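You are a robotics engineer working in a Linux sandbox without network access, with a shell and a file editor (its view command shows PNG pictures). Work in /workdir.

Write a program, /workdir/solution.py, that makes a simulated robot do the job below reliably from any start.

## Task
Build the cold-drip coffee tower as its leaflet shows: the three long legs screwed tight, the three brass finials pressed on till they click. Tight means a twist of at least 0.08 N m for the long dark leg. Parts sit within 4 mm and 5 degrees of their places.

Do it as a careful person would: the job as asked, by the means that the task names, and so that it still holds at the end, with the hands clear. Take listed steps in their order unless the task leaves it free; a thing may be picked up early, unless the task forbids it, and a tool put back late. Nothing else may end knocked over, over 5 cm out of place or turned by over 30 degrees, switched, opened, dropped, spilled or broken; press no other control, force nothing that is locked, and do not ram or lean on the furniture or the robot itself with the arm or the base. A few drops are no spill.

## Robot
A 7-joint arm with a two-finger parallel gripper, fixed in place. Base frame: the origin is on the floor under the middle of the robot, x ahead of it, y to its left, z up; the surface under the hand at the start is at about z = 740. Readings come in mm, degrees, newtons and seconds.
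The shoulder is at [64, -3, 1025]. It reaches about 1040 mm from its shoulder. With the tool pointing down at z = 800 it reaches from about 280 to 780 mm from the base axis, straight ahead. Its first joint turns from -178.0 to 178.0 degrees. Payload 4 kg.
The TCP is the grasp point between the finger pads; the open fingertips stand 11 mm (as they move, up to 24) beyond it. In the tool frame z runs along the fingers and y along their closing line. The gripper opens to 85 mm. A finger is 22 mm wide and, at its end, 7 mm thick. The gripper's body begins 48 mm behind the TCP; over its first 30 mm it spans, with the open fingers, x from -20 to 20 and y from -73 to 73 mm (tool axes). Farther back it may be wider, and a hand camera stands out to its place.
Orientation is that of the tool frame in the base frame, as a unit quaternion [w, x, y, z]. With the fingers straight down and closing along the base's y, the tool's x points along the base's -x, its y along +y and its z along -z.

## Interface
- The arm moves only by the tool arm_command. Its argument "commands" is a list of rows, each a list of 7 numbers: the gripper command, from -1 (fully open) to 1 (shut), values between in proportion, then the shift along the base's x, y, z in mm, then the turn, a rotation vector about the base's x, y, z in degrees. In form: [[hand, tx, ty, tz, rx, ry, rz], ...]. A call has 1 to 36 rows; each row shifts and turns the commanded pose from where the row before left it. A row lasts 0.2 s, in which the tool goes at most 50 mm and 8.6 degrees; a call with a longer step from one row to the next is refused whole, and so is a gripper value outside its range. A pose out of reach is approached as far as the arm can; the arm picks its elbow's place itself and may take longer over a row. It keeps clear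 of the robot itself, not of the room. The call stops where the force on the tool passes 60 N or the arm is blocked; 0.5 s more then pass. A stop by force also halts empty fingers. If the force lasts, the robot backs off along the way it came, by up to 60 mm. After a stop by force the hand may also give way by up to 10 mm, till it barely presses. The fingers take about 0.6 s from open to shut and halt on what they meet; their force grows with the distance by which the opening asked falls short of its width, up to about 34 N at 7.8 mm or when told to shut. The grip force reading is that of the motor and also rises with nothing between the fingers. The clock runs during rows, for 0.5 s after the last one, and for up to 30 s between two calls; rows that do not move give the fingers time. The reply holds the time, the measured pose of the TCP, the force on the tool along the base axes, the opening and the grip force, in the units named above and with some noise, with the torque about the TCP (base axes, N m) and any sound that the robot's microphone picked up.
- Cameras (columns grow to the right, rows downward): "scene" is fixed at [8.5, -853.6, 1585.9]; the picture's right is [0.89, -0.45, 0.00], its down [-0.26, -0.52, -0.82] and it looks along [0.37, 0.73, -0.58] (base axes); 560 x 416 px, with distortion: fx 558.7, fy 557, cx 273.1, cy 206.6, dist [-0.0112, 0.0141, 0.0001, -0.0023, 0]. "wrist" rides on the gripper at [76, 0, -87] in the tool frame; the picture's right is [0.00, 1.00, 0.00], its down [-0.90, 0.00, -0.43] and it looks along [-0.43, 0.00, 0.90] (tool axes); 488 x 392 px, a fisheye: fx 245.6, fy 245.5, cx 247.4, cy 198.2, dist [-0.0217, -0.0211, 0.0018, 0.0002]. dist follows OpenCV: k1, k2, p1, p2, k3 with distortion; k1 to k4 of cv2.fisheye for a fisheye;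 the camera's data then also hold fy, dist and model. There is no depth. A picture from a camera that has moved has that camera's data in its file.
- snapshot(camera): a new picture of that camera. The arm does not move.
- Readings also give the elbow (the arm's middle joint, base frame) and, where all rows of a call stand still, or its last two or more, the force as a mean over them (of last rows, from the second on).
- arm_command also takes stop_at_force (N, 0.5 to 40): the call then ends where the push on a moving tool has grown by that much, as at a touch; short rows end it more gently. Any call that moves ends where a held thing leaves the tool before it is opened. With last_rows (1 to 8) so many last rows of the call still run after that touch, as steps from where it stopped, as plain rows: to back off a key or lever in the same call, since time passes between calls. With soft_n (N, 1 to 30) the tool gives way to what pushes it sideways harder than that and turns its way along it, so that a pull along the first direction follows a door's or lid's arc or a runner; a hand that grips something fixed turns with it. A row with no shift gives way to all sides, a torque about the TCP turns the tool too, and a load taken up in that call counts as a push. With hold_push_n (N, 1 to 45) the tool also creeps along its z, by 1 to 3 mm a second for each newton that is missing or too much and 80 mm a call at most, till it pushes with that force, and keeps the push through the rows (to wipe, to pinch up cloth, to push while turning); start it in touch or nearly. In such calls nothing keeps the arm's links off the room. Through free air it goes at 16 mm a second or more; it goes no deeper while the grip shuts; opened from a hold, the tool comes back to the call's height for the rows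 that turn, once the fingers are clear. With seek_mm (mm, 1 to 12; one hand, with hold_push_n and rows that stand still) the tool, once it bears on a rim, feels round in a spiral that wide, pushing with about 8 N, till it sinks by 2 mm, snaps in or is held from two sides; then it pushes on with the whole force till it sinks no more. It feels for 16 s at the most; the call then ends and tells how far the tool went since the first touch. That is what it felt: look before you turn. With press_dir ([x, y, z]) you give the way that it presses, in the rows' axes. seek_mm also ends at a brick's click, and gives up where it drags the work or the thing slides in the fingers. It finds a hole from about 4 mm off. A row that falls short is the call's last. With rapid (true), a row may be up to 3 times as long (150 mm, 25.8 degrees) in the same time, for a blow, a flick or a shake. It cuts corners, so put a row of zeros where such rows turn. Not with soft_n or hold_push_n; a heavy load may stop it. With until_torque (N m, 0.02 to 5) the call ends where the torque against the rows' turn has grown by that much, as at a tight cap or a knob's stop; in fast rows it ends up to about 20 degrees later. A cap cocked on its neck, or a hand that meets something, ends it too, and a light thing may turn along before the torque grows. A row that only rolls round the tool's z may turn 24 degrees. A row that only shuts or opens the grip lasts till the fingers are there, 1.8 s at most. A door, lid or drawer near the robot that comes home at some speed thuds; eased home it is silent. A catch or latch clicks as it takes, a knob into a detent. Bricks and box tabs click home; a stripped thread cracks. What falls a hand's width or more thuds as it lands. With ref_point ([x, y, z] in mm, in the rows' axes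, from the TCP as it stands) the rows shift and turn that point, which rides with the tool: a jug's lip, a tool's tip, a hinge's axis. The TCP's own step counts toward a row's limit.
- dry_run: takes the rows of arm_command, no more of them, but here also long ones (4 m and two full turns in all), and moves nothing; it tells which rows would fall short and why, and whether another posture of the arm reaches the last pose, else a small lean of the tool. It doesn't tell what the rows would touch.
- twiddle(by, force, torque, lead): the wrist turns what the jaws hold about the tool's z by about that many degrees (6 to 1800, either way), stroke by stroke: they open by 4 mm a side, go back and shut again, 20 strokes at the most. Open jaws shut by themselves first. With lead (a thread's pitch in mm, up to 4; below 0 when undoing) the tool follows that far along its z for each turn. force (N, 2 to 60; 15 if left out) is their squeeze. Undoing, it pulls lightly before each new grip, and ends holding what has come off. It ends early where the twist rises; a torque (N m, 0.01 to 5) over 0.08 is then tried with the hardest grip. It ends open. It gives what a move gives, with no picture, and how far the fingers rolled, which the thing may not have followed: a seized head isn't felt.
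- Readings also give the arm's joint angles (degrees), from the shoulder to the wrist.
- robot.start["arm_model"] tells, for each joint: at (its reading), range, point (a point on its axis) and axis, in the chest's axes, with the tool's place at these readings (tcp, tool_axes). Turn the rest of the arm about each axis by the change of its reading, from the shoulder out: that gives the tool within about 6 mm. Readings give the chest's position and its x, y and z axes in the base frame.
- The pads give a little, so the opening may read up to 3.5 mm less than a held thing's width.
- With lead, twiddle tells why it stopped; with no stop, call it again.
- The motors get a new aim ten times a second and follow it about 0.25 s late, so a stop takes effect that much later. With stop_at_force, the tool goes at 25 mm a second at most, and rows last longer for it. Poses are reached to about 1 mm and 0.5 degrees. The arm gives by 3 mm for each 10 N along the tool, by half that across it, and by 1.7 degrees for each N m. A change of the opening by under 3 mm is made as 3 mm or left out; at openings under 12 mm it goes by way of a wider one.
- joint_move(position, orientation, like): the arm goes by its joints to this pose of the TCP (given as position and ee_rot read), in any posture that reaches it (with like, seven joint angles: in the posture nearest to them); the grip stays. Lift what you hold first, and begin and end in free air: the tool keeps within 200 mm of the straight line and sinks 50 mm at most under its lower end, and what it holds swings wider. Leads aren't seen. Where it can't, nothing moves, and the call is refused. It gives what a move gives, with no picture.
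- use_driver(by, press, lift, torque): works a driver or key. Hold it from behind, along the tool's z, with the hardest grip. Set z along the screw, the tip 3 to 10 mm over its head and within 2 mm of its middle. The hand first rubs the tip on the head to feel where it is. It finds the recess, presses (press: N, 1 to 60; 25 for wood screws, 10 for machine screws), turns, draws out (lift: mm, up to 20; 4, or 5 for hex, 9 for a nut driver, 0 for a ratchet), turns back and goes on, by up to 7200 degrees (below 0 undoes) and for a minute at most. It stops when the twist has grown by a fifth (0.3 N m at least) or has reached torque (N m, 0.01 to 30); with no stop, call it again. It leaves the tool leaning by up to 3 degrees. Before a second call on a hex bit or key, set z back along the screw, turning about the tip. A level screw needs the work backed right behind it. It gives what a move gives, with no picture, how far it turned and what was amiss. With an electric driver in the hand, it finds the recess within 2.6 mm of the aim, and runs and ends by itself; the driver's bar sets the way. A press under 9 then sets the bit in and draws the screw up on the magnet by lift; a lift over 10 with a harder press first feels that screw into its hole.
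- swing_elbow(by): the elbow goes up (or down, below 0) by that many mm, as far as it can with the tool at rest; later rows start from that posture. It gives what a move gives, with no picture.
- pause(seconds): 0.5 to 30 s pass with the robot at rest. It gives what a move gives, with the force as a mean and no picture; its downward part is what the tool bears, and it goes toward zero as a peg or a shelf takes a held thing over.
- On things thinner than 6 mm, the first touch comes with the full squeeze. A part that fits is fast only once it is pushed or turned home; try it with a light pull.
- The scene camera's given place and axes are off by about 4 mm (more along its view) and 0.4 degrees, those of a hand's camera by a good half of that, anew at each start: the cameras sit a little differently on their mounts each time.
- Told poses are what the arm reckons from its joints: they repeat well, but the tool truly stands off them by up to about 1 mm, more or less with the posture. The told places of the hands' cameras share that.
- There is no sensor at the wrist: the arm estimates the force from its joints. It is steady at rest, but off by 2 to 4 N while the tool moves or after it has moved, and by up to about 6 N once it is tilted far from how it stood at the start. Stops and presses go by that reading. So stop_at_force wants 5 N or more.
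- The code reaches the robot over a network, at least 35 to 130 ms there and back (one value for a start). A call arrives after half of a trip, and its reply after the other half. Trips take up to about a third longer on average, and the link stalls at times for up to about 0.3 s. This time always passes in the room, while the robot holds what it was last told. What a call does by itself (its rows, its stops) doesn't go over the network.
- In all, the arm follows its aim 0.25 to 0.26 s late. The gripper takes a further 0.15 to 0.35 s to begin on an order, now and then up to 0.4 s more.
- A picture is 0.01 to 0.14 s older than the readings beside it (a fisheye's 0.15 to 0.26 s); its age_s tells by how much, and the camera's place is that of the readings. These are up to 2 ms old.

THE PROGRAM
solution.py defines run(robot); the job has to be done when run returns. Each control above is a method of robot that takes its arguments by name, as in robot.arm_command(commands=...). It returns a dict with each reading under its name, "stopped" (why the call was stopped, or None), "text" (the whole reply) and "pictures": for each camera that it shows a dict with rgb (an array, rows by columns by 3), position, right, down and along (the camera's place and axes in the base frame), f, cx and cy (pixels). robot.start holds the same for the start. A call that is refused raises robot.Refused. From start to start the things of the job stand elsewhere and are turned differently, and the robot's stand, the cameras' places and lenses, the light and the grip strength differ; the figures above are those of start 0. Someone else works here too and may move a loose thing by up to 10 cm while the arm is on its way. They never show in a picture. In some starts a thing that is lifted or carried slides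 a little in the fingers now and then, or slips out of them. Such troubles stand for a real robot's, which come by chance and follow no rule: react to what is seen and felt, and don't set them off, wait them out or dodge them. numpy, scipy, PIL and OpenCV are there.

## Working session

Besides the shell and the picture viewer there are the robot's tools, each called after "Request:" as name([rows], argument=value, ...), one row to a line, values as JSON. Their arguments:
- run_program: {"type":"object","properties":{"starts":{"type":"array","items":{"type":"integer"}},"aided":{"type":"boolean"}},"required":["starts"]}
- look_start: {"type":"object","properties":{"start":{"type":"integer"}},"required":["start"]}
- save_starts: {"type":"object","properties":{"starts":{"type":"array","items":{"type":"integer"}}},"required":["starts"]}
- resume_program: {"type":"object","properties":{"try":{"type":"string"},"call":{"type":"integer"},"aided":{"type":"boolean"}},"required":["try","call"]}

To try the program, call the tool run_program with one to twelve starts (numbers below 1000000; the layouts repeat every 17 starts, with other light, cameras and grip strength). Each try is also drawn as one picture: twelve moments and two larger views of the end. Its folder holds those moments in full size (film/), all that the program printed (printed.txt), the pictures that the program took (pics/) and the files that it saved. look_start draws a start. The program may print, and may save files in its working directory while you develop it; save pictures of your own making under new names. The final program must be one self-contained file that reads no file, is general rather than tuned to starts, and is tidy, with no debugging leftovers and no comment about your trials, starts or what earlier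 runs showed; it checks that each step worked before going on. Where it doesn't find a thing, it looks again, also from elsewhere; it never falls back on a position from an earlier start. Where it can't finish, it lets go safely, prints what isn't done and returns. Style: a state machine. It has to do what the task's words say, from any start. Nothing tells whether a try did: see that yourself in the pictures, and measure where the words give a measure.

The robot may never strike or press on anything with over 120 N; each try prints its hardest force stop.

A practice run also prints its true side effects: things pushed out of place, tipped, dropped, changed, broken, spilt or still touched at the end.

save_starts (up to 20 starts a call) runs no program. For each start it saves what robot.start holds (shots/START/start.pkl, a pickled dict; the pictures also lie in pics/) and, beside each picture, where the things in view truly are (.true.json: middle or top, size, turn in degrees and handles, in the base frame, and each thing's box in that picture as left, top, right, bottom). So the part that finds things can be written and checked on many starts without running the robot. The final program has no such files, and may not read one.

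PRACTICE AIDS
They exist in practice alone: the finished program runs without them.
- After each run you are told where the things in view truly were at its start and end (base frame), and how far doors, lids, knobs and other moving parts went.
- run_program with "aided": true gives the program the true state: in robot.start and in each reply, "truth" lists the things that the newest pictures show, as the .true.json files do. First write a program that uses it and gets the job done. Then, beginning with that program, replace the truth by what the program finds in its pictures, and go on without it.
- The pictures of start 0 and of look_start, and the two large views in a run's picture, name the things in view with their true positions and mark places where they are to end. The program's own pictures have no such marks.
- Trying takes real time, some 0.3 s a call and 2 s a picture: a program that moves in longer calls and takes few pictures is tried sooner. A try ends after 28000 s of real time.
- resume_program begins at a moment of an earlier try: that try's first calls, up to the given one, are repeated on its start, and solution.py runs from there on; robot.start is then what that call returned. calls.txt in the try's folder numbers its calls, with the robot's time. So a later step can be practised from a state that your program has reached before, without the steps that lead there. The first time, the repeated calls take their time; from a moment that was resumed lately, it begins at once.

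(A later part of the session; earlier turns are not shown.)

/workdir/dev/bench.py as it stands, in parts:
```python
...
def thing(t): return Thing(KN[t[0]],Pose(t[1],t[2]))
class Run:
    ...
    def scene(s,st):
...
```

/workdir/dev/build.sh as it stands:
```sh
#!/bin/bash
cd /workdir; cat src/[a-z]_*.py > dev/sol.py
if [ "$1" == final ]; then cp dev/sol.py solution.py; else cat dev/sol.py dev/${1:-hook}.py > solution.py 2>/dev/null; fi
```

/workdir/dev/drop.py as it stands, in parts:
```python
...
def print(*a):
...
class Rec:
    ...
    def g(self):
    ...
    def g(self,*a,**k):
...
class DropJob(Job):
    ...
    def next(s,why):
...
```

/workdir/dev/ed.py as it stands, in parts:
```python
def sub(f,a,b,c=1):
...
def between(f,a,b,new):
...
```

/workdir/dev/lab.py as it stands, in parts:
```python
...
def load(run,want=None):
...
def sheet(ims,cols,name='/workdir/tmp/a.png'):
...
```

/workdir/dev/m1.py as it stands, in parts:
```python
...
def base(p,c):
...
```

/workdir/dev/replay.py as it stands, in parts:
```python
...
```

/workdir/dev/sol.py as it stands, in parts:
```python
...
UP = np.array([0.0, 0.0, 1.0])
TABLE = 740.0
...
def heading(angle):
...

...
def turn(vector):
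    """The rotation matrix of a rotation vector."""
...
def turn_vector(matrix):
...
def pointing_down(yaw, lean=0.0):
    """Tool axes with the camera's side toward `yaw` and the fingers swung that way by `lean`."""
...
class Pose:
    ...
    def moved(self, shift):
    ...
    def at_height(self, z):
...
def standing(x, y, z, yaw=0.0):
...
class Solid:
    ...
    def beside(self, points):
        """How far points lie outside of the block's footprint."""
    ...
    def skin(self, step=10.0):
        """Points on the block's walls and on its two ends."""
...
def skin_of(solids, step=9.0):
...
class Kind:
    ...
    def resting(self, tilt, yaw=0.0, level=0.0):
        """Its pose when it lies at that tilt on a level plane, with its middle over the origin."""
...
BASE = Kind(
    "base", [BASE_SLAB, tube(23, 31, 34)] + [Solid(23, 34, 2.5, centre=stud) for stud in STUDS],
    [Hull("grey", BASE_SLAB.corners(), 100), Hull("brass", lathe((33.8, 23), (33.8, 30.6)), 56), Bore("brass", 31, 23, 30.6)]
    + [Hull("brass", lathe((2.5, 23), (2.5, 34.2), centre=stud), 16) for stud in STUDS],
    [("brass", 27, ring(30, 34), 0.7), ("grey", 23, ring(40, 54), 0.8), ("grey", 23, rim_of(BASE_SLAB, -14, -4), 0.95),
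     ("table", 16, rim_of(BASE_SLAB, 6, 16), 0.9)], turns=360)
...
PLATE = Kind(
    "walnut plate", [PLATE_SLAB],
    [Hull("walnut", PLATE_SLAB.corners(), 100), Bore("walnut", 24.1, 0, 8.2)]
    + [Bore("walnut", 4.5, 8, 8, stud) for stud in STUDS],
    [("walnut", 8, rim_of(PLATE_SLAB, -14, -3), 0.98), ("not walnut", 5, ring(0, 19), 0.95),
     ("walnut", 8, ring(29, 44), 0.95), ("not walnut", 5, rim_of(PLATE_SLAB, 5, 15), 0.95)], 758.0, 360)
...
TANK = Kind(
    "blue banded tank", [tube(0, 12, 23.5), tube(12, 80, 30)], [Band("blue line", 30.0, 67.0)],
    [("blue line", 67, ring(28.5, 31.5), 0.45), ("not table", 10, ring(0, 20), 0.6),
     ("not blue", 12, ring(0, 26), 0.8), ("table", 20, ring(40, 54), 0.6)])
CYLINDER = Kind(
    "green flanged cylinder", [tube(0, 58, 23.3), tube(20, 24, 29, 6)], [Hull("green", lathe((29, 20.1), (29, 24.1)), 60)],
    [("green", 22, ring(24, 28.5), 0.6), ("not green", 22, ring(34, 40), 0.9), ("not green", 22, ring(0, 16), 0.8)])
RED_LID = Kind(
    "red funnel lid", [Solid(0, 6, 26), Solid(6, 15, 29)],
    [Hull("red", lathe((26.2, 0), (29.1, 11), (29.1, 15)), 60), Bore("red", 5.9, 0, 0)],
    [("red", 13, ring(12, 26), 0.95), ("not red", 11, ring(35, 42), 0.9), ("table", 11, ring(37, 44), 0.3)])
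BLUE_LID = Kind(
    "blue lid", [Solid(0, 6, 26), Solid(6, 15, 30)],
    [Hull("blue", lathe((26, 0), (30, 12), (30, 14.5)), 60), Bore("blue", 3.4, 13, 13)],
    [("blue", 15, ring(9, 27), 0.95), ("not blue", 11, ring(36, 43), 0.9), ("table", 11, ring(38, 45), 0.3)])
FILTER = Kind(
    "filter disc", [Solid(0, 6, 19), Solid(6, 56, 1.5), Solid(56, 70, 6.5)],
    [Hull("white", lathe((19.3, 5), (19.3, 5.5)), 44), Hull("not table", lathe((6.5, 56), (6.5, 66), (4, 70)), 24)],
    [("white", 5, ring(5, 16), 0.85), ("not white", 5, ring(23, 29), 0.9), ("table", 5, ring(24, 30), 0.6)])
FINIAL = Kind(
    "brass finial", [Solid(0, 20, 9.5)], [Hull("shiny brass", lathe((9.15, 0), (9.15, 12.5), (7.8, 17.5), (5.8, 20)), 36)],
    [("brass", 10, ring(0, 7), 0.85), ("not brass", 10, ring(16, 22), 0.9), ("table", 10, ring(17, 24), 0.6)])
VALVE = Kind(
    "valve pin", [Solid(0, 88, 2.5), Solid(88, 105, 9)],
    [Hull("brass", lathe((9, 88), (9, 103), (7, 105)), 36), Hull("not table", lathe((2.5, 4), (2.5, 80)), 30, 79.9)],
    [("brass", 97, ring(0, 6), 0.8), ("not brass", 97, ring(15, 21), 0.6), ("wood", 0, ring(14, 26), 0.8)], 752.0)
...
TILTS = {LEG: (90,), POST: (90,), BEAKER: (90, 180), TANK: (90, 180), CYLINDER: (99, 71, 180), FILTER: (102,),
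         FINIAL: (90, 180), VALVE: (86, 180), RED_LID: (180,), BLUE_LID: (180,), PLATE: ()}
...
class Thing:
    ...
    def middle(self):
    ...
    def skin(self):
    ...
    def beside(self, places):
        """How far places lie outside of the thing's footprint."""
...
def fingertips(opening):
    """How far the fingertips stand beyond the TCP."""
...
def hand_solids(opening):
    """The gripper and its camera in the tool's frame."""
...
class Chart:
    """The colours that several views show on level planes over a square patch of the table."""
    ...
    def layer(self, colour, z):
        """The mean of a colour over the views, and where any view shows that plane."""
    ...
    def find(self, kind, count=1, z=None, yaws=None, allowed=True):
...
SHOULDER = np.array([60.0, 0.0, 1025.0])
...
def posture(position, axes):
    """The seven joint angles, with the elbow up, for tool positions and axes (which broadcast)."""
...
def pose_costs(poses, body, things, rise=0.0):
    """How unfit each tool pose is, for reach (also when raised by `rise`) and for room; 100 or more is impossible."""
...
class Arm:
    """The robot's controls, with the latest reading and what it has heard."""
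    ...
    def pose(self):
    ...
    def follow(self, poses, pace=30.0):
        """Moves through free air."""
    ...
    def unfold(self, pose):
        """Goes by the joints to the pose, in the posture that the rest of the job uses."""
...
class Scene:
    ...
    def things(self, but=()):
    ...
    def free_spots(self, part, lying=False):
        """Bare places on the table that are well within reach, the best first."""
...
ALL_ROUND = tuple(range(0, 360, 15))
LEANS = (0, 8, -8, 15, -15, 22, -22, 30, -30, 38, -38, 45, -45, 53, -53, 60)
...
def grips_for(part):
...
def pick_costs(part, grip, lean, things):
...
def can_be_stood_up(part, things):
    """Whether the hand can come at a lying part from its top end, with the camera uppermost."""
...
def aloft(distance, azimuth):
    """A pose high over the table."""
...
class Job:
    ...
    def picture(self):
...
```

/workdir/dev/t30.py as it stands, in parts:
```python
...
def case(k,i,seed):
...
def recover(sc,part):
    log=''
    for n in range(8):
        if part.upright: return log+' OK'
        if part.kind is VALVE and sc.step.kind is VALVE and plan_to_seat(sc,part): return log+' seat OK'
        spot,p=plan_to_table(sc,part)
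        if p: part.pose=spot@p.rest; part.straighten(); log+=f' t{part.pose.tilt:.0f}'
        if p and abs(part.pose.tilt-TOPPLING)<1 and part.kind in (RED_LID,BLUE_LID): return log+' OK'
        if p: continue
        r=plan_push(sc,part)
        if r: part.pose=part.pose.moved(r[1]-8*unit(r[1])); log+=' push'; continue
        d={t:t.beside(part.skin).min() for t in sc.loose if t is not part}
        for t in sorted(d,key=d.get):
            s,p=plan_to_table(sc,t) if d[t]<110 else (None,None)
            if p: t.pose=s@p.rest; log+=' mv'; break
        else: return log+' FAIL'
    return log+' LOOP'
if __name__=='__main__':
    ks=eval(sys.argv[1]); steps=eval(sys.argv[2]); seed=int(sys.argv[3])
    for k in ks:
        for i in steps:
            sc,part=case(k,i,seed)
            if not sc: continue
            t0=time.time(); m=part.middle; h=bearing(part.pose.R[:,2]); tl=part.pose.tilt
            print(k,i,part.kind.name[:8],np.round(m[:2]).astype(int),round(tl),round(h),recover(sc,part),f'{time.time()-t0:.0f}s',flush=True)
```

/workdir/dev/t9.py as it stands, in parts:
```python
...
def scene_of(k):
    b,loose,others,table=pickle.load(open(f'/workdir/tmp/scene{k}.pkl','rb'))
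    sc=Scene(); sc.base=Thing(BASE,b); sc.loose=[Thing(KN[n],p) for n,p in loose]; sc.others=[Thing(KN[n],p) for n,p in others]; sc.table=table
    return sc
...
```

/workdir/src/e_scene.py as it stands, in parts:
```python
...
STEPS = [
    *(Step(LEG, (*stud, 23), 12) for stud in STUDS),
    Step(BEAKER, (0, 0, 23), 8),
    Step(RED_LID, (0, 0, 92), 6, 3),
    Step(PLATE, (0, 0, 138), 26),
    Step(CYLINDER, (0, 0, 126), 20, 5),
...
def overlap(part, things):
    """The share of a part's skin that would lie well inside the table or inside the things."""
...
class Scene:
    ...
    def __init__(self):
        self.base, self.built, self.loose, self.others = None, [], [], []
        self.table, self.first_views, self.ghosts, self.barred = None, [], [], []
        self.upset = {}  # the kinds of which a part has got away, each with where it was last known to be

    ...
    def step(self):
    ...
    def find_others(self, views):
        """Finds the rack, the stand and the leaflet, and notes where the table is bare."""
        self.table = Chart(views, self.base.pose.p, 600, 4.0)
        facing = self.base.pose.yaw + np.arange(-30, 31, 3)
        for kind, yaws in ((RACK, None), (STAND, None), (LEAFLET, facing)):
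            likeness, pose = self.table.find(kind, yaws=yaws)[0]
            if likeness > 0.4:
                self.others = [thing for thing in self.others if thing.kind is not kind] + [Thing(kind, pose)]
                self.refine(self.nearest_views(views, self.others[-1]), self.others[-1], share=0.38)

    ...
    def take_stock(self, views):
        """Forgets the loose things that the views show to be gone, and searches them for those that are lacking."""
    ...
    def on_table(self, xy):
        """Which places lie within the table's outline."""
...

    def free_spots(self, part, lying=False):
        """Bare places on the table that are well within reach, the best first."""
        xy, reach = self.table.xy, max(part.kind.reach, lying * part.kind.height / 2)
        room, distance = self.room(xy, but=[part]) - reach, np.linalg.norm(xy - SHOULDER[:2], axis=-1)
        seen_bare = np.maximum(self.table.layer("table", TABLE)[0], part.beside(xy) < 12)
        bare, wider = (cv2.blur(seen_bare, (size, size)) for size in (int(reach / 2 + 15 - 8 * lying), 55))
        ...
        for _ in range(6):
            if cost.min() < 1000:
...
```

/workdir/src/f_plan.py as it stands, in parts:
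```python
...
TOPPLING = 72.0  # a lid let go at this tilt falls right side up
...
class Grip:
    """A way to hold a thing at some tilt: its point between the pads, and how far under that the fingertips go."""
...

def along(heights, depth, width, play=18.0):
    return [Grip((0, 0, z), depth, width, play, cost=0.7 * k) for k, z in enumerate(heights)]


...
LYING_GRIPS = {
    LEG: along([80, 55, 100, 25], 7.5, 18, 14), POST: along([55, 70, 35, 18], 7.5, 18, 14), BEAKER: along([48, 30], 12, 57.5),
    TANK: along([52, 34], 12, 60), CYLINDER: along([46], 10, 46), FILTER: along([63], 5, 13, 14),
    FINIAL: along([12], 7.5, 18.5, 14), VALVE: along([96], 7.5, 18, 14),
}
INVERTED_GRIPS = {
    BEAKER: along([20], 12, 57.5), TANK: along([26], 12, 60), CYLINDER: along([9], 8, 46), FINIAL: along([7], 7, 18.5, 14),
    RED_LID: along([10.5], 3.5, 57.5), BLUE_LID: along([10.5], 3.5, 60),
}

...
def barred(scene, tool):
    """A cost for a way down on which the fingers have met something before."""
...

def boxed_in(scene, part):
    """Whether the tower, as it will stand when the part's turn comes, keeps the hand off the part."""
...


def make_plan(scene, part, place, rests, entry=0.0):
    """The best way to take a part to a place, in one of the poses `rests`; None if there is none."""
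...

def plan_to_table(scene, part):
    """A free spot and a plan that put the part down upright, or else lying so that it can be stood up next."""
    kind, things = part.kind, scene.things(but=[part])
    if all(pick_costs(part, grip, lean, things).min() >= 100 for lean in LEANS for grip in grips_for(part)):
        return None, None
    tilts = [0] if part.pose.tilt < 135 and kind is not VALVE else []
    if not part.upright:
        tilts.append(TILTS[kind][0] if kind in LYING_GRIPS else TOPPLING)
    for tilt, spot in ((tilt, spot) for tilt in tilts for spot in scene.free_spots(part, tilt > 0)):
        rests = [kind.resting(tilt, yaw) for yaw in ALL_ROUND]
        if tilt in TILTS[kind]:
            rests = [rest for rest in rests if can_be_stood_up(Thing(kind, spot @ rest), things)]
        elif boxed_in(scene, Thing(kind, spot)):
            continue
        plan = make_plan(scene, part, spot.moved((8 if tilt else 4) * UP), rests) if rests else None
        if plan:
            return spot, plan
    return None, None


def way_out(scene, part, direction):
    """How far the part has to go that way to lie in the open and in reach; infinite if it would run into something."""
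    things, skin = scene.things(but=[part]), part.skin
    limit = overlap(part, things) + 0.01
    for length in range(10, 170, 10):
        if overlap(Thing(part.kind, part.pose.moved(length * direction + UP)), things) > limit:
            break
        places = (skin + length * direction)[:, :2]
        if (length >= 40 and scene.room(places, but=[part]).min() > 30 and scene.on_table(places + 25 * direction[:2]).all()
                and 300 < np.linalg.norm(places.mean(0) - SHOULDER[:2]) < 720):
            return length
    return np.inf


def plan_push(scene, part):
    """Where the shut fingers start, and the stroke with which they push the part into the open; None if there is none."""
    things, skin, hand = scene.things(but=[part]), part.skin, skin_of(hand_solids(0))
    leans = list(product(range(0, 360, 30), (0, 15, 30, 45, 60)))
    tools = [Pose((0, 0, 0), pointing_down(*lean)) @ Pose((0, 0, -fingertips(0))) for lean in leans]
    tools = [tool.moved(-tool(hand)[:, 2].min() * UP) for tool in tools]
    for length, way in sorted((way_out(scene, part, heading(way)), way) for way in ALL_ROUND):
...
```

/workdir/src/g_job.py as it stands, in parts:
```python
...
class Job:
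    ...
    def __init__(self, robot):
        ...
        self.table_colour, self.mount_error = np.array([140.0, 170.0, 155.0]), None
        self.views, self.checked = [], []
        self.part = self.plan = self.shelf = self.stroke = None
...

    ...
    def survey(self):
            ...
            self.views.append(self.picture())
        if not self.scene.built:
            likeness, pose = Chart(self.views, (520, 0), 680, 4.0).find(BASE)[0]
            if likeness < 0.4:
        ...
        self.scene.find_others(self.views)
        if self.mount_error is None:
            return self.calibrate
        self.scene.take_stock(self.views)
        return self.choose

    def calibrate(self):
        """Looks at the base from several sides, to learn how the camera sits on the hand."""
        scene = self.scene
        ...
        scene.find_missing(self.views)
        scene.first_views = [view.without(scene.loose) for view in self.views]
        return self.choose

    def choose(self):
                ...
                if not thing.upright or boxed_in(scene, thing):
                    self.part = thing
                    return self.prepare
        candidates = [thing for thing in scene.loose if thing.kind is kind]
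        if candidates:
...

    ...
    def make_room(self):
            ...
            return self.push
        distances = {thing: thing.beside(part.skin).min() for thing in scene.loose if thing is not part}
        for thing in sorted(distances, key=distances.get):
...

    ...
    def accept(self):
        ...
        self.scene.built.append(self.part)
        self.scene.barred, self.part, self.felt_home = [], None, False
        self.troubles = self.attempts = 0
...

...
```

```bash
cd /workdir/dev; cat > t31.py <<'E'
from t30 import *
def plot(sc,part,spots=(),label='',S=0.6):
    c=sc.base.pose.p[:2]; N=420
    def px(xy): xy=np.asarray(xy)[...,:2]; return np.stack([N/2-(xy[...,1]-c[1]+60)*S,N/2-(xy[...,0]-c[0]+30)*S],-1).astype(np.int32)
    im=np.full((N,N,3),40,np.uint8); T=sc.table.layer('table',TABLE)[0]
    for p in px(sc.table.xy[T>.7]): cv2.circle(im,tuple(map(int,p)),2,(90,120,100),-1)
    for t in sc.things():
        for s in t.kind.solids:
            h=cv2.convexHull(px(t.pose(s.skin(5)))); cv2.polylines(im,[h],True,(255,60,60) if t is part else (255,255,0) if t in sc.loose else (255,255,255),1)
    for s in spots: cv2.circle(im,tuple(map(int,px(s.p))),4,(0,255,255),-1)
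    cv2.putText(im,label,(3,14),0,0.5,(255,255,0),1); return im
if __name__=='__main__':
  ims=[]
  for k,i,seed in eval(sys.argv[1]):
    sc,part=case(k,i,seed); things=sc.things(but=[part])
    spots=list(sc.free_spots(part,True))
    picks=[(round(float(pick_costs(part,g,l,things).min())),l,g.middle[2],int(g.yaws[0])) for l in LEANS for g in grips_for(part)]
    print(k,i,'picks',sorted(picks)[:5],'spots',[(np.round(s.p[:2]).astype(int).tolist(),sum(can_be_stood_up(Thing(part.kind,s@part.kind.resting(90,y)),things) for y in ALL_ROUND)) for s in spots])
    ims.append(plot(sc,part,spots,f'{k} {i}'))
  sheet(ims,3)
E
python t31.py '[(12,8,1),(14,0,1),(14,2,1),(3,0,1),(3,8,1),(9,2,1),(13,8,1),(12,2,1),(16,2,1)]'
```

```text
12 8 picks [(103, 22, 55, 0), (104, 22, 35, 0), (105, 22, 18, 0), (106, -30, 70, 180), (106, -22, 35, 180)] spots [([456, 401], np.int64(5)), ([544, 389], np.int64(4)), ([616, 389], np.int64(4)), ([520, -155], np.int64(9)), ([472, 201], np.int64(1)), ([872, -15], np.int64(6))]
14 0 picks [(103, 22, 80, 0), (104, 22, 55, 0), (106, 22, 25, 0), (107, -30, 55, 0), (109, -22, 25, 180)] spots [([752, 53], np.int64(4)), ([792, -7], np.int64(4)), ([856, 25], np.int64(3)), ([772, -239], np.int64(5)), ([544, 565], np.int64(8)), ([844, -243], np.int64(4))]
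14 2 picks [(103, -45, 25, 0), (103, 15, 55, 0), (104, -38, 80, 0), (104, 15, 25, 0), (106, 22, 100, 0)] spots [([752, 53], np.int64(5)), ([792, -7], np.int64(5)), ([772, -239], np.int64(8)), ([856, 25], np.int64(4)), ([544, 565], np.int64(8)), ([844, -243], np.int64(5))]
3 0 picks [(0, 8, 25, 0), (0, 15, 25, 0), (0, 15, 55, 0), (1, -38, 80, 180), (1, -22, 55, 180)] spots [([811, 39], np.int64(5)), ([859, -13], np.int64(6)), ([911, 35], np.int64(5)), ([927, -37], np.int64(5)), ([903, 107], np.int64(4)), ([915, 179], np.int64(4))]
3 8 picks [(104, -8, 55, 180), (104, 8, 55, 0), (105, 0, 18, 0), (105, 0, 18, 180), (105, 8, 70, 0)] spots [([415, 399], np.int64(6)), ([543, -61], np.int64(6)), ([511, 3], np.int64(6)), ([743, 219], np.int64(4)), ([811, 39], np.int64(8)), ([843, -25], np.int64(7))]
9 2 picks [(103, -30, 80, 0), (103, -30, 100, 0), (103, 22, 100, 180), (104, -30, 25, 0), (104, -30, 55, 0)] spots [([551, 0], np.int64(4)), ([867, 40], np.int64(3)), ([939, 40], np.int64(4)), ([927, -32], np.int64(2)), ([903, -140], np.int64(2)), ([959, -96], np.int64(2))]
13 8 picks [(106, 45, 70, 180), (107, 45, 18, 180), (107, 45, 35, 180), (107, 45, 55, 180), (108, 53, 70, 180)] spots [([525, 315], np.int64(5)), ([641, -205], np.int64(8)), ([685, 139], np.int64(4)), ([633, 319], np.int64(6)), ([685, 211], np.int64(4)), ([713, -209], np.int64(9))]
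12 2 picks [(2, -8, 25, 0), (3, 0, 25, 0), (3, 8, 55, 0), (3, 15, 55, 0), (4, 8, 25, 180)] spots [([872, -27], np.int64(7)), ([872, -99], np.int64(6)), ([936, -59], np.int64(5)), ([924, -147], np.int64(4)), ([932, 13], np.int64(3)), ([988, -107], np.int64(3))]
16 2 picks [(0, -45, 100, 180), (0, 8, 80, 0), (0, 15, 80, 0), (0, 15, 100, 0), (0, 22, 80, 0)] spots [([812, 29], np.int64(8)), ([844, 93], np.int64(6)), ([884, 13], np.int64(6)), ([856, -55], np.int64(6)), ([916, 77], np.int64(4)), ([924, -75], np.int64(4))]
```

View /workdir/tmp/a.png

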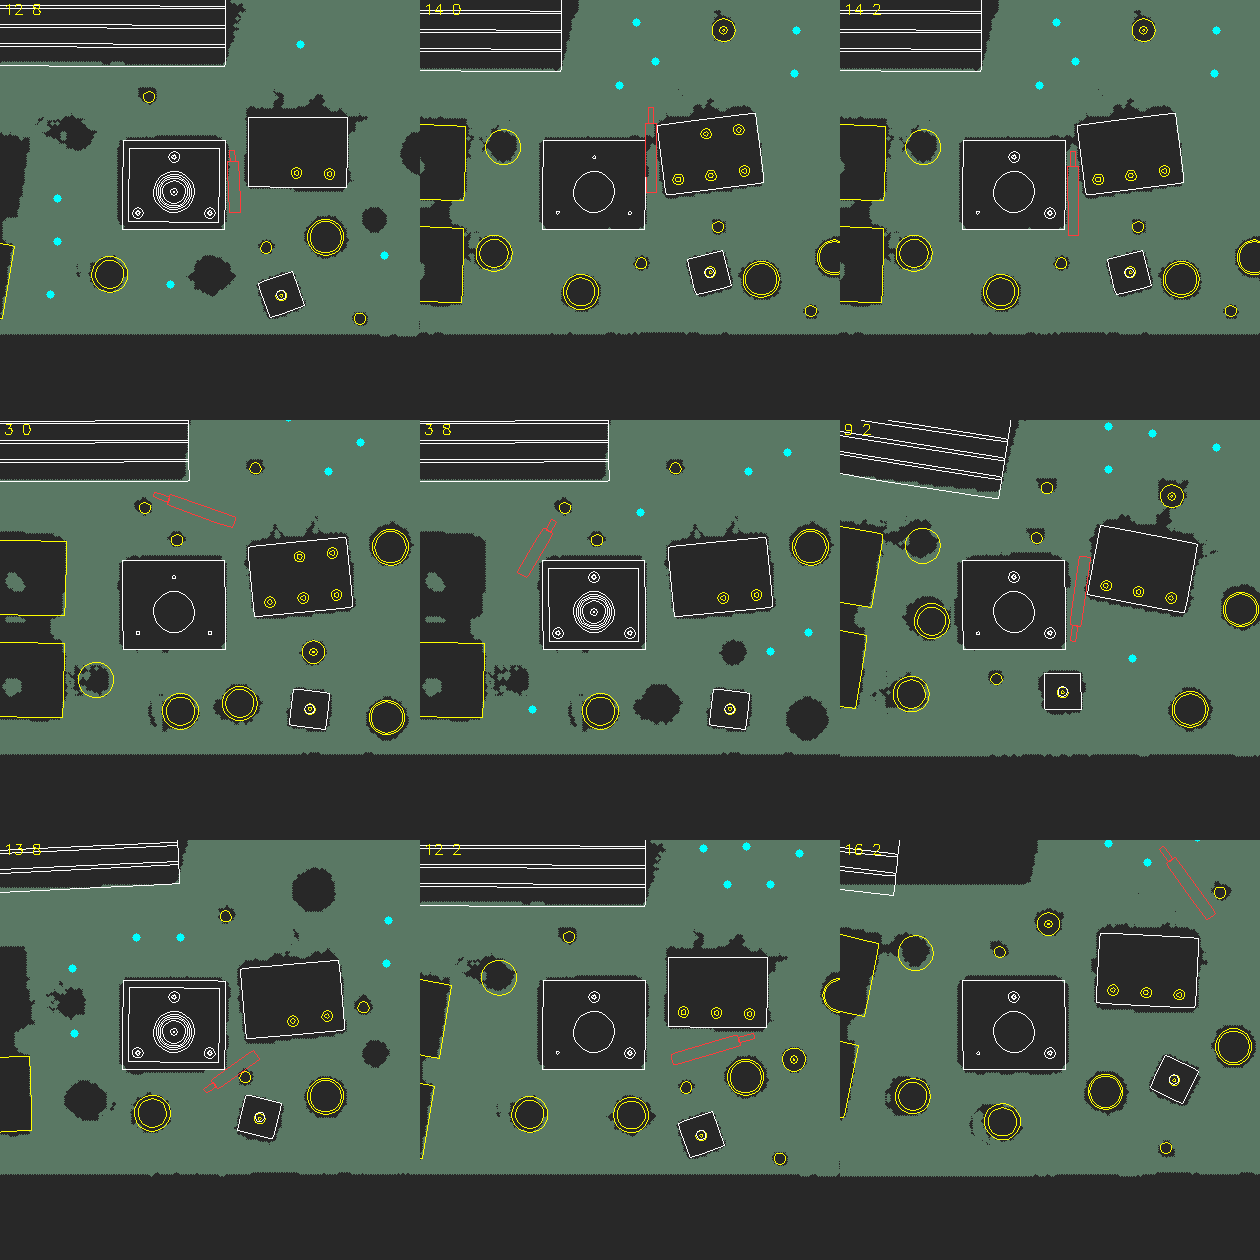

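```bash
cd /workdir; for r in runs/01[5679]* runs/020*; do n=$(grep -c '^>> trouble' $r/log.txt); [ $n -gt 0 ] && { echo "== $r $(grep -c 'tower is built' $r/log.txt)"; grep '^>> trouble' $r/log.txt | cut -c17-120 | uniq -c | head -4; }; done; ls -d runs/01[5679]* runs/020* | wc -l
```

```text
== runs/016_start0 0
      1 part 8: the filter disc is not to be seen in its place
== runs/016_start1 0
      9 part 1: there is no free way for the hand
== runs/016_start2 0
      1 part 8: the filter disc is not to be seen in its place
      8 part 8: the filter disc is not where it was
== runs/016_start3 0
      1 part 1: the brass finial is not where it was
      1 part 8: the filter disc is not to be seen in its place
      8 part 8: the filter disc is not where it was
== runs/016_start4 0
      9 part 1: there is no free way for the hand
== runs/016_start5 0
      1 part 2: the leg does not come tight
      9 part 3: the long leg is not where it was
== runs/016_start8 0
      1 part 5: the arm was stopped on its way: stopped in row 7: the held thing left the tool; the commanded po
      9 part 13: the brass finial is not where it was
== runs/016_start9 0
      1 part 4: the arm was stopped on its way: stopped in row 7: the held thing left the tool; the commanded po
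      1 part 4: the red banded beaker is not where it was
      7 part 4: no red banded beaker is to be seen
== runs/017_start5 1
      1 part 10: the short post does not go into its seat
      1 part 11: the short post is not where it was
== runs/017_start8 0
      1 part 17: the arm was stopped on its way: stopped in row 20: the held thing left the tool; the commanded 
      8 part 17: there is no place to look from
== runs/017_start9 0
      1 part 1: the arm was stopped on its way: stopped in row 11: the held thing left the tool; the commanded p
      1 part 2: the long leg does not go into its seat
      1 part 2: the tower is not where it was
      7 part 2: there is no place to look from
== runs/019_start11 1
      1 part 2: the arm was stopped on its way: stopped in row 4: the held thing left the tool; the commanded po
== runs/019_start3 0
      1 part 1: the brass finial is not where it was
      2 part 12: the arm fell short of its aim
     11 part 12: there is no free way for the hand
== runs/019_start6 1
      1 part 5: the red funnel lid is not where it was
      1 part 17: the arm was stopped on its way: stopped in row 5: the held thing left the tool; the commanded p
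== runs/019_start7 0
      1 part 4: the red banded beaker is not where it was
      1 part 13: the arm was stopped on its way: stopped in row 5: the held thing left the tool; the commanded p
     13 part 15: the brass finial is not where it was
== runs/020_start15 1
      1 part 4: the red banded beaker is not where it was
32
```

View /workdir/runs/021_start4/film/10_2380s.png

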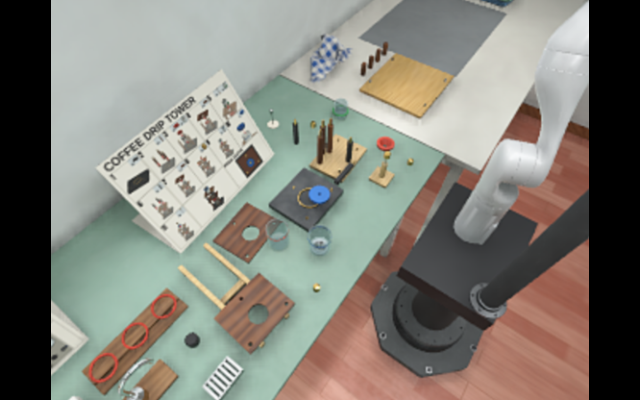

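```bash
cd /workdir/dev; python - <<'E'
from lab import *
V=load('021_start4',lambda n,*a:686<n<698)
ims=[cv2.resize(v.picture['rgb'][60:330,110:380],None,fx=1.6,fy=1.6,interpolation=cv2.INTER_CUBIC) for v in V.values()]
sheet(ims,3)
E
```

```text
(no output)
```

View /workdir/tmp/a.png

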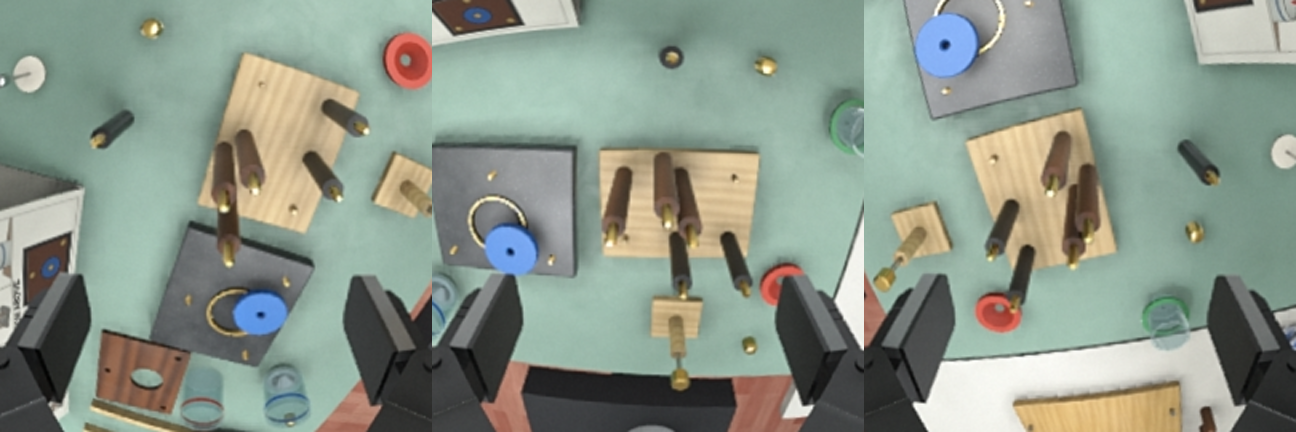

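```bash
cd /workdir/dev; (timeout 570 python t30.py 'range(0,17,2)' '[3,4,6,7,13,15,16,17]' 1 > /tmp/r0.txt 2>&1 &  timeout 570 python t30.py 'range(1,17,2)' '[3,4,6,7,13,15,16,17]' 1 > /tmp/r1.txt 2>&1; wait); cat /tmp/r0.txt /tmp/r1.txt | wc -l;  cat /tmp/r0.txt /tmp/r1.txt | grep -E 'mv|push|FAIL|LOOP|Error'
```

```text
126
0 13 brass fi [398 154] 90 29  FAIL 14s
0 17 valve pi [402  50] 86 -171  FAIL 3s
2 7 filter d [427  53] 102 78  mv mv mv FAIL 50s
2 13 brass fi [397 103] 90 -10  FAIL 18s
4 7 filter d [792  51] 102 -35  push t102 t0 OK 31s
4 17 valve pi [373 136] 180 170  push push push push push push push push LOOP 126s
6 17 valve pi [ 400 -141] 86 87  push t86 seat OK 7s
8 3 red band [ 457 -221] 90 133  mv push t90 t0 OK 22s
8 17 valve pi [ 444 -167] 86 -59  push t86 seat OK 7s
10 7 filter d [772 139] 102 -131  push t102 t0 OK 6s
10 17 valve pi [564   2] 180 149  push push push push push push push push LOOP 19s
14 16 blue lid [530 -52] 180 69  FAIL 13s
16 6 green fl [406 199] 71 177  mv t0 OK 26s
3 3 red band [462 374] 90 164  push t0 OK 8s
3 4 red funn [528 173] 180 -22  mv mv mv mv mv mv mv mv LOOP 66s
3 7 filter d [506 178] 102 136  push t0 OK 8s
3 13 brass fi [824 228] 90 -54  push t90 t0 OK 15s
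3 17 valve pi [573 192] 180 -177  push push push push push push push push LOOP 37s
5 3 red band [490 345] 90 97  mv t0 OK 8s
5 4 red funn [338 179] 180 -178  push t72 OK 17s
5 6 green fl [426 212] 99 80  push t0 OK 24s
5 7 filter d [641 131] 102 136  mv mv mv mv mv mv mv mv LOOP 72s
5 17 valve pi [502  99] 86 -10  FAIL 2s
7 17 valve pi [493  94] 86 -168  FAIL 1s
9 3 red band [677 377] 90 148  mv mv t0 OK 11s
9 4 red funn [603   0] 180 -111  push t72 OK 13s
9 7 filter d [802 -37] 102 97  FAIL 12s
11 3 red band [ 749 -242] 90 42  push t90 t0 OK 10s
13 6 green fl [413 130] 99 -164  mv mv mv push t99 t0 OK 75s
```

```bash
cd /workdir/dev; sed -i 's/sum(can_be_stood_up(Thing(part.kind,s@part.kind.resting(90,y)),things) for y in ALL_ROUND)) for s in spots\])/int(sum(can_be_stood_up(Thing(part.kind,s@part.kind.resting(TILTS[part.kind][0],y)),things) for y in ALL_ROUND))) for s in spots][:3])/' t31.py; python t31.py '[(0,13,1),(0,17,1),(2,7,1),(2,13,1),(14,16,1),(3,4,1),(5,7,1),(5,17,1),(9,7,1)]'
```

```text
0 13 picks [(100, -53, 12, 90), (100, -53, 12, 270), (100, -45, 12, 90), (100, -45, 12, 270), (100, -38, 12, 90)] spots [([445, 379], 6), ([641, 151], 4), ([553, -221], 10)]
0 17 picks [(110, 0, 96, 0), (110, 8, 96, 0), (110, 15, 96, 0), (110, 22, 96, 0), (110, 30, 96, 0)] spots [([557, -213], 7), ([637, 159], 3), ([629, -209], 6)]
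2 7 picks [(100, -53, 63, 180), (100, 53, 63, 0), (100, 60, 63, 0), (107, 45, 63, 0), (224, -15, 63, 180)] spots [([505, 398], 5), ([617, -174], 8), ([441, 366], 3)]
2 13 picks [(100, -53, 12, 90), (100, -53, 12, 270), (100, -45, 12, 90), (100, -45, 12, 270), (100, -38, 12, 90)] spots [([449, 374], 3), ([521, 374], 5), ([409, 434], 4)]
14 16 picks [(4, -38, 10.5, 0), (4, -38, 10.5, 180), (4, -30, 10.5, 0), (4, -30, 10.5, 180), (5, -22, 10.5, 0)] spots [([532, -275], 12), ([548, 281], 6), ([604, -279], 11)]
3 4 picks [(6, 0, 10.5, 0), (6, 0, 10.5, 180), (11, -8, 10.5, 0), (11, -8, 10.5, 180), (11, 8, 10.5, 0)] spots [([427, 399], 3), ([575, -81], 6), ([519, 159], 0)]
5 7 picks [(100, -53, 63, 180), (100, 53, 63, 0), (100, 60, 63, 0), (105, -45, 63, 180), (106, 45, 63, 0)] spots [([719, -37], 5), ([563, 395], 2), ([667, 11], 4)]
5 17 picks [(104, -45, 96, 0), (104, -22, 96, 180), (105, 22, 96, 0), (107, -30, 96, 180), (107, 45, 96, 180)] spots [([723, 7], 5), ([727, -65], 4), ([675, 71], 4)]
9 7 picks [(100, -53, 63, 180), (100, 53, 63, 0), (100, 60, 63, 0), (113, -53, 63, 0), (113, -45, 63, 0)] spots [([571, -168], 7), ([595, 52], 2), ([551, -4], 4)]
```

View /workdir/tmp/a.png

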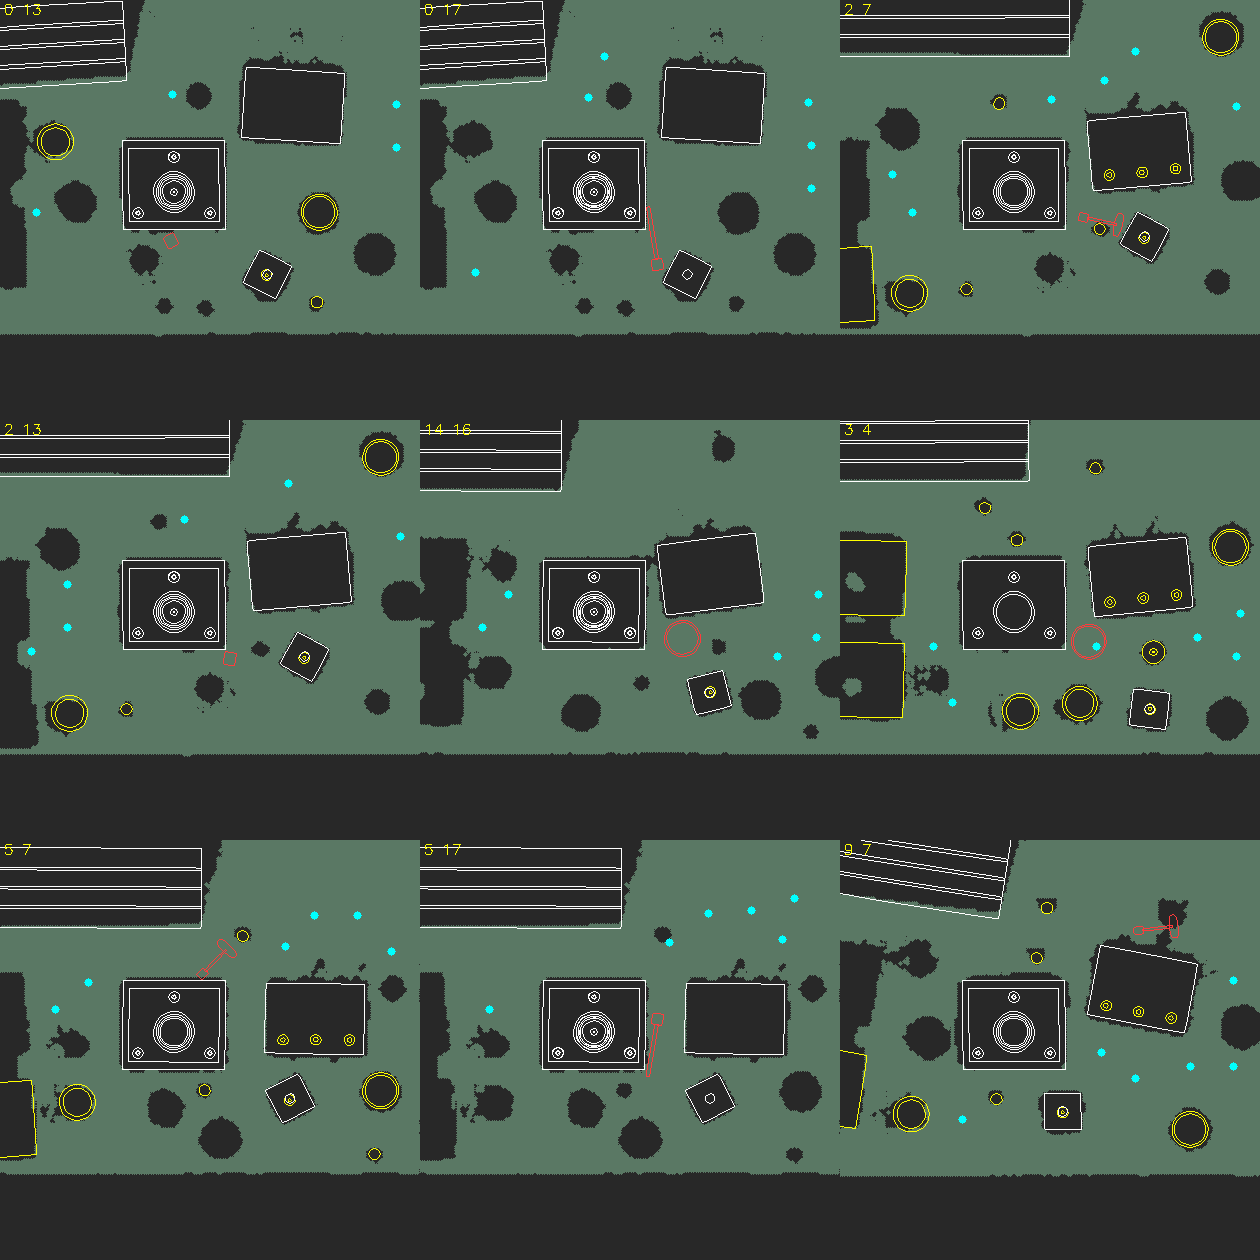

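```bash
cd /workdir; cp -r src dev/src_v4; cd dev; cat ed.py; cat > /tmp/e.py <<'E'
from ed import *
# --- scene
sub('e_scene.py','''        self.table, self.first_views, self.ghosts, self.barred = None, [], [], []
''','''        self.table, self.bare, self.first_views, self.ghosts, self.barred = None, None, [], [], []
''')
sub('e_scene.py','''        """Finds the rack, the stand and the leaflet, and notes where the table is bare."""''','''        """Charts the table, and finds the rack, the stand and the leaflet on it."""''')
s=open('/workdir/src/e_scene.py').read()
i=s.index('    def free_spots(')
s=s[:i]+'''    def note_bare_table(self):
        """Notes where the table is bare, or will be once the small parts are taken off it."""
        covered = [thing.beside(self.table.xy) < 14 for thing in self.loose if thing.kind is not PLATE]
        self.bare = np.max([self.table.layer("table", TABLE)[0], *covered], axis=0)

    def has_room(self, part, pose):
        """Whether the part would lie on bare table in that pose, clear of all other things."""
        there = Thing(part.kind, pose)
        return self.room(there.skin, but=[part]).min() > 15 and self.bare[there.beside(self.table.xy) < 20].mean() > 0.9

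    def free_spots(self, part):
        """Bare places on the table that are well within reach, the best first."""
        xy, reach = self.table.xy, part.kind.reach
        room, distance = self.room(xy, but=[part]) - reach, np.linalg.norm(xy - SHOULDER[:2], axis=-1)
        bare, wider = (cv2.blur(self.bare, (size, size)) for size in (int(reach / 2 + 15), 55))
        cost = (np.linalg.norm(xy - part.middle[:2], axis=-1) / 10 + np.maximum(80 - room, 0) + 60 * (1 - wider)
                + np.abs(distance - distance.clip(350 if part.upright else 540, 600)) + 1000 * ((bare < 0.9) | (room < 20)))
        for _ in range(10):
            if cost.min() < 1000:
                spot = xy[np.unravel_index(cost.argmin(), cost.shape)]
                cost = cost + 1000 * (np.linalg.norm(xy - spot, axis=-1) < 60)
                yield standing(*spot, TABLE)
'''
open('/workdir/src/e_scene.py','w').write(s)
# --- plan
sub('f_plan.py','''    TANK: along([52, 34], 12, 60), CYLINDER: along([46], 10, 46), FILTER: along([63], 5, 13, 14),
    FINIAL: along([12], 7.5, 18.5, 14), VALVE: along([96], 7.5, 18, 14),
''','''    TANK: along([52, 34], 12, 60), CYLINDER: along([46], 10, 46), FINIAL: along([12], 7.5, 18.5, 14),
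    FILTER: along([63], 5, 13, 14) + along([36, 22], 8, 3, 20, cost=9),
    VALVE: along([96], 7.5, 18, 14) + along([70, 50], 4.5, 5, 18, cost=9),
''')
sub('f_plan.py','''    RED_LID: along([10.5], 3.5, 57.5), BLUE_LID: along([10.5], 3.5, 60),
''','''    RED_LID: along([10.5], 3.5, 57.5), BLUE_LID: along([10.5], 3.5, 60), VALVE: [Grip((0, 0, 65), 6, 5, aside=-8)],
''')
sub('f_plan.py','''def along(heights, depth, width, play=18.0):
    return [Grip((0, 0, z), depth, width, play, cost=0.7 * k) for k, z in enumerate(heights)]''','''def along(heights, depth, width, play=18.0, cost=0.0):
    """Grips at these heights on a part's axis, the favourite first."""
    return [Grip((0, 0, z), depth, width, play, cost=cost + 0.7 * k) for k, z in enumerate(heights)]''')
between('f_plan.py','def boxed_in(','def make_plan(','''def can_be_gripped(part, things, leans=LEANS, limit=100):
    return any(pick_costs(part, grip, lean, things).min() < limit for lean in leans for grip in grips_for(part))


def boxed_in(scene, part):
    """Whether the tower, as it will stand when the part's turn comes, keeps the hand off the part."""
    before = STEPS[:max(k for k, step in enumerate(STEPS) if step.kind is part.kind)]
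    tower = [scene.base] + [Thing(step.kind, scene.base.pose @ Pose(step.place)) for step in before]
    return not can_be_gripped(part, tower + scene.others, LEANS[:9], 9)


''')
s=open('/workdir/src/f_plan.py').read()
i=s.index('def plan_to_table(')
s=s[:i]+'''def plan_to_table(scene, part):
    """A free spot and a plan that put the part down upright, or else so that it can be turned up next."""
    kind, things = part.kind, scene.things(but=[part])
    if not can_be_gripped(part, things):
        return None, None
    lying = TILTS[kind][0] if kind in LYING_GRIPS else TOPPLING
    tilts = [0] if part.upright else [0, lying] if part.pose.tilt < 135 else [lying, 180]
    for tilt, spot in product([tilt for tilt in tilts if tilt or kind is not VALVE], scene.free_spots(part)):
        rests = [kind.resting(tilt, yaw) for yaw in ALL_ROUND]
        if tilt in TILTS[kind]:
            rests = [rest for rest in rests if scene.has_room(part, spot @ rest) and can_be_stood_up(Thing(kind, spot @ rest), things)]
        elif boxed_in(scene, Thing(kind, spot)):
            continue
        plan = make_plan(scene, part, spot.moved((8 if 0 < tilt < 180 else 4) * UP), rests) if rests else None
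        if plan:
            return spot, plan
    return None, None


def push_starts(scene, part, way):
    """Poses from which the shut fingers can push the part that way, the best first."""
    skin, hand = part.skin, skin_of(hand_solids(0))
    in_line = skin[np.abs((skin - part.middle) @ heading(way + 90)) < 11]
    behind = part.middle + (((in_line - part.middle) @ heading(way)).min() - 17) * heading(way)
    heights = np.arange(in_line[:, 2].min() + 2, in_line[:, 2].max() - 4, 7)[:4]
    starts, costs = [], []
    for (level, z), yaw, lean in product(enumerate(heights), range(0, 360, 30), (0, 15, 30, 45, 60)):
        tool = Pose((*behind[:2], 0), pointing_down(yaw, lean)) @ Pose((0, 0, -fingertips(0)))
        starts.append(tool.moved((z - tool(hand)[:, 2].min()) * UP))
        costs.append(level + lean / 8 + barred(scene, starts[-1]))
    costs = costs + pose_costs(starts, hand, scene.things(), 40) if starts else []
    return [starts[k] for k in np.argsort(costs)[:16] if costs[k] < 60]


def plan_push(scene, part):
    """Where the shut fingers start, and the stroke with which they push the part to where it can be gripped."""
    things, hand = scene.things(but=[part]), skin_of(hand_solids(0))
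    starts = {way: push_starts(scene, part, way) for way in ALL_ROUND}
    for length, way in product(range(10, 170, 10), ALL_ROUND):
        if not starts[way]:
            continue
        there, shift = Thing(part.kind, part.pose.moved(length * heading(way))), (length + 8) * heading(way)
        costs = pose_costs([start.moved(shift) for start in starts[way]], hand, things)
        free = (overlap(Thing(part.kind, there.pose.moved(UP)), things) <= overlap(part, things) + 0.01
                and scene.on_table(there.skin[:, :2] + 25 * heading(way)[:2]).all())
        starts[way] = [start for start, cost in zip(starts[way], costs) if free and cost < 60]
        if starts[way] and length >= 30 and can_be_gripped(there, things, (0, 22, -22, 45, -45), 6):
            return starts[way][0], shift
    return None
'''
open('/workdir/src/f_plan.py','w').write(s)
# --- job
sub('g_job.py','''        if not self.scene.built:
            likeness, pose = Chart(self.views, (520, 0), 680, 4.0).find(BASE)[0]''','''        if self.mount_error is None:
            likeness, pose = Chart(self.views, (520, 0), 680, 4.0).find(BASE)[0]''')
sub('g_job.py','''        self.scene.take_stock(self.views)
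        return self.choose

    def calibrate''','''        self.scene.take_stock(self.views)
        self.scene.note_bare_table()
        return self.choose

    def calibrate''')
sub('g_job.py','''        scene.first_views = [view''','''        scene.note_bare_table()
        scene.first_views = [view''')
sub('g_job.py','''        distances = {thing: thing.beside(part.skin).min() for thing in scene.loose if thing is not part}''','''        distances = {thing: thing.beside(part.skin).min() for thing in scene.loose if thing not in (part, *self.cleared)}''')
sub('g_job.py','''                self.part = thing
                return self.grasp''','''                self.part = thing
                self.cleared.append(thing)
                return self.grasp''')
sub('g_job.py','''        self.views, self.checked = [], []''','''        self.views, self.checked, self.cleared = [], [], []''')
sub('g_job.py','''        self.scene.barred, self.part, self.felt_home = [], None, False''','''        self.scene.barred, self.cleared, self.part, self.felt_home = [], [], None, False''')
E
PYTHONPATH=. python /tmp/e.py; ./build.sh
sed -i 's/sc.table=table$/sc.table=table; sc.note_bare_table()/' t9.py; sed -i 's/sc.free_spots(part,True)/sc.free_spots(part)/' t31.py
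python - <<'E'
s=open('t30.py').read()
s=s.replace("log=''\n","log=''; cl=[]\n").replace("if t is not part}","if t is not part and t not in cl}").replace("log+=' mv'; break","log+=' mv'; cl.append(t); break")
s=s.replace("    ks=eval(sys.argv[1]); steps=eval(sys.argv[2]); seed=int(sys.argv[3])\n    for k in ks:\n        for i in steps:\n","    for k,i,seed in eval(sys.argv[1]):\n")
s=s.replace("print(k,i,part","print(k,i,seed,part")
open('t30.py','w').write(s)
E
(timeout 570 python t30.py '[(k,i,1) for k,i in [(12,8),(14,0),(14,2),(3,0),(3,8),(9,2),(13,8),(12,2),(16,2),(0,0),(1,2)]]' > /tmp/r0.txt 2>&1 &  timeout 570 python t30.py '[(k,i,1) for k,i in [(0,13),(0,17),(2,7),(2,13),(14,16),(3,4),(5,7),(5,17),(9,7),(4,17),(10,17),(3,17),(7,17)]]' > /tmp/r1.txt 2>&1; wait); cat /tmp/r0.txt /tmp/r1.txt
```

```text
def sub(f,a,b,c=1):
    f='/workdir/src/'+f if '/' not in f else f
    s=open(f).read(); assert s.count(a)>=1,(f,a); open(f,'w').write(s.replace(a,b) if c==0 else s.replace(a,b,c))
def between(f,a,b,new):
    f='/workdir/src/'+f if '/' not in f else f
    s=open(f).read(); i=s.index(a); j=s.index(b,i+1) if b else len(s); open(f,'w').write(s[:i]+new+s[j:])
12 8 1 short po [644  96] 90 3  mv mv push t90 t0 OK 111s
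14 0 1 long leg [644   0] 90 0  mv mv mv mv mv FAIL 174s
14 2 1 long leg [572  -4] 90 0  mv mv mv mv FAIL 157s
3 0 1 long leg [749 264] 90 71  t90 t0 OK 11s
3 8 1 short po [684 390] 90 -31  mv push t90 t0 OK 46s
9 2 1 long leg [651  90] 90 172  push t90 t0 OK 40s
0 13 1 brass fi [398 154] 90 29  FAIL 26s
0 17 1 valve pi [402  50] 86 -171  push t86 seat OK 36s
2 7 1 filter d [427  53] 102 78  mv mv push t102 t0 OK 125s
2 13 1 brass fi [397 103] 90 -10  FAIL 26s
14 16 1 blue lid [530 -52] 180 69  t180 t72 OK 20s
3 4 1 red funn [528 173] 180 -22  t180 t72 OK 16s
5 7 1 filter d [641 131] 102 136  t102 t0 OK 8s
5 17 1 valve pi [502  99] 86 -10  push t86 seat OK 38s
9 7 1 filter d [802 -37] 102 97  push t102 t0 OK 32s
4 17 1 valve pi [373 136] 180 170  t86 seat OK 6s
10 17 1 valve pi [564   2] 180 149  t86 seat OK 8s
3 17 1 valve pi [573 192] 180 -177  t86 seat OK 13s
7 17 1 valve pi [493  94] 86 -168  FAIL 33s
```

```bash
cd /workdir/dev; cat > lim_tail.py <<'E'

def run(robot):
    arm=Arm(robot); print([j['range'] for j in robot.start['arm_model']['joints']] if 'joints' in robot.start['arm_model'] else robot.start['arm_model'])
    arm.unfold(aloft(330,-10).moved(20*UP))
    for az,roll,lean in ((-10,0,0),(-10,0,20),(-10,90,20),(-10,150,-25),(20,0,35)):
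        R=turn(UP*az)@pointing_down(0,lean)@turn([0,0,roll]) if roll!=150 else pointing_down(az+roll,lean)
        for r in range(480,200,-10):
            P=Pose(SHOULDER+heading(az)*r,R).at_height(930); q=posture(P.p,P.R)
            if q[3]<132 and r!=480: continue
            if q[3]>149: break
            try: arm.follow([P],20)
            except Trouble as e: print(e)
            print(az,roll,lean,r,'model',np.round(q),'true',np.round(arm.reading['joint angles']),'err',np.round(arm.pose.p-P.p,1),np.round(np.linalg.norm(turn_vector(P.R@arm.pose.R.T)),1))
E
./build.sh lim_tail
```

```text
(no output)
```

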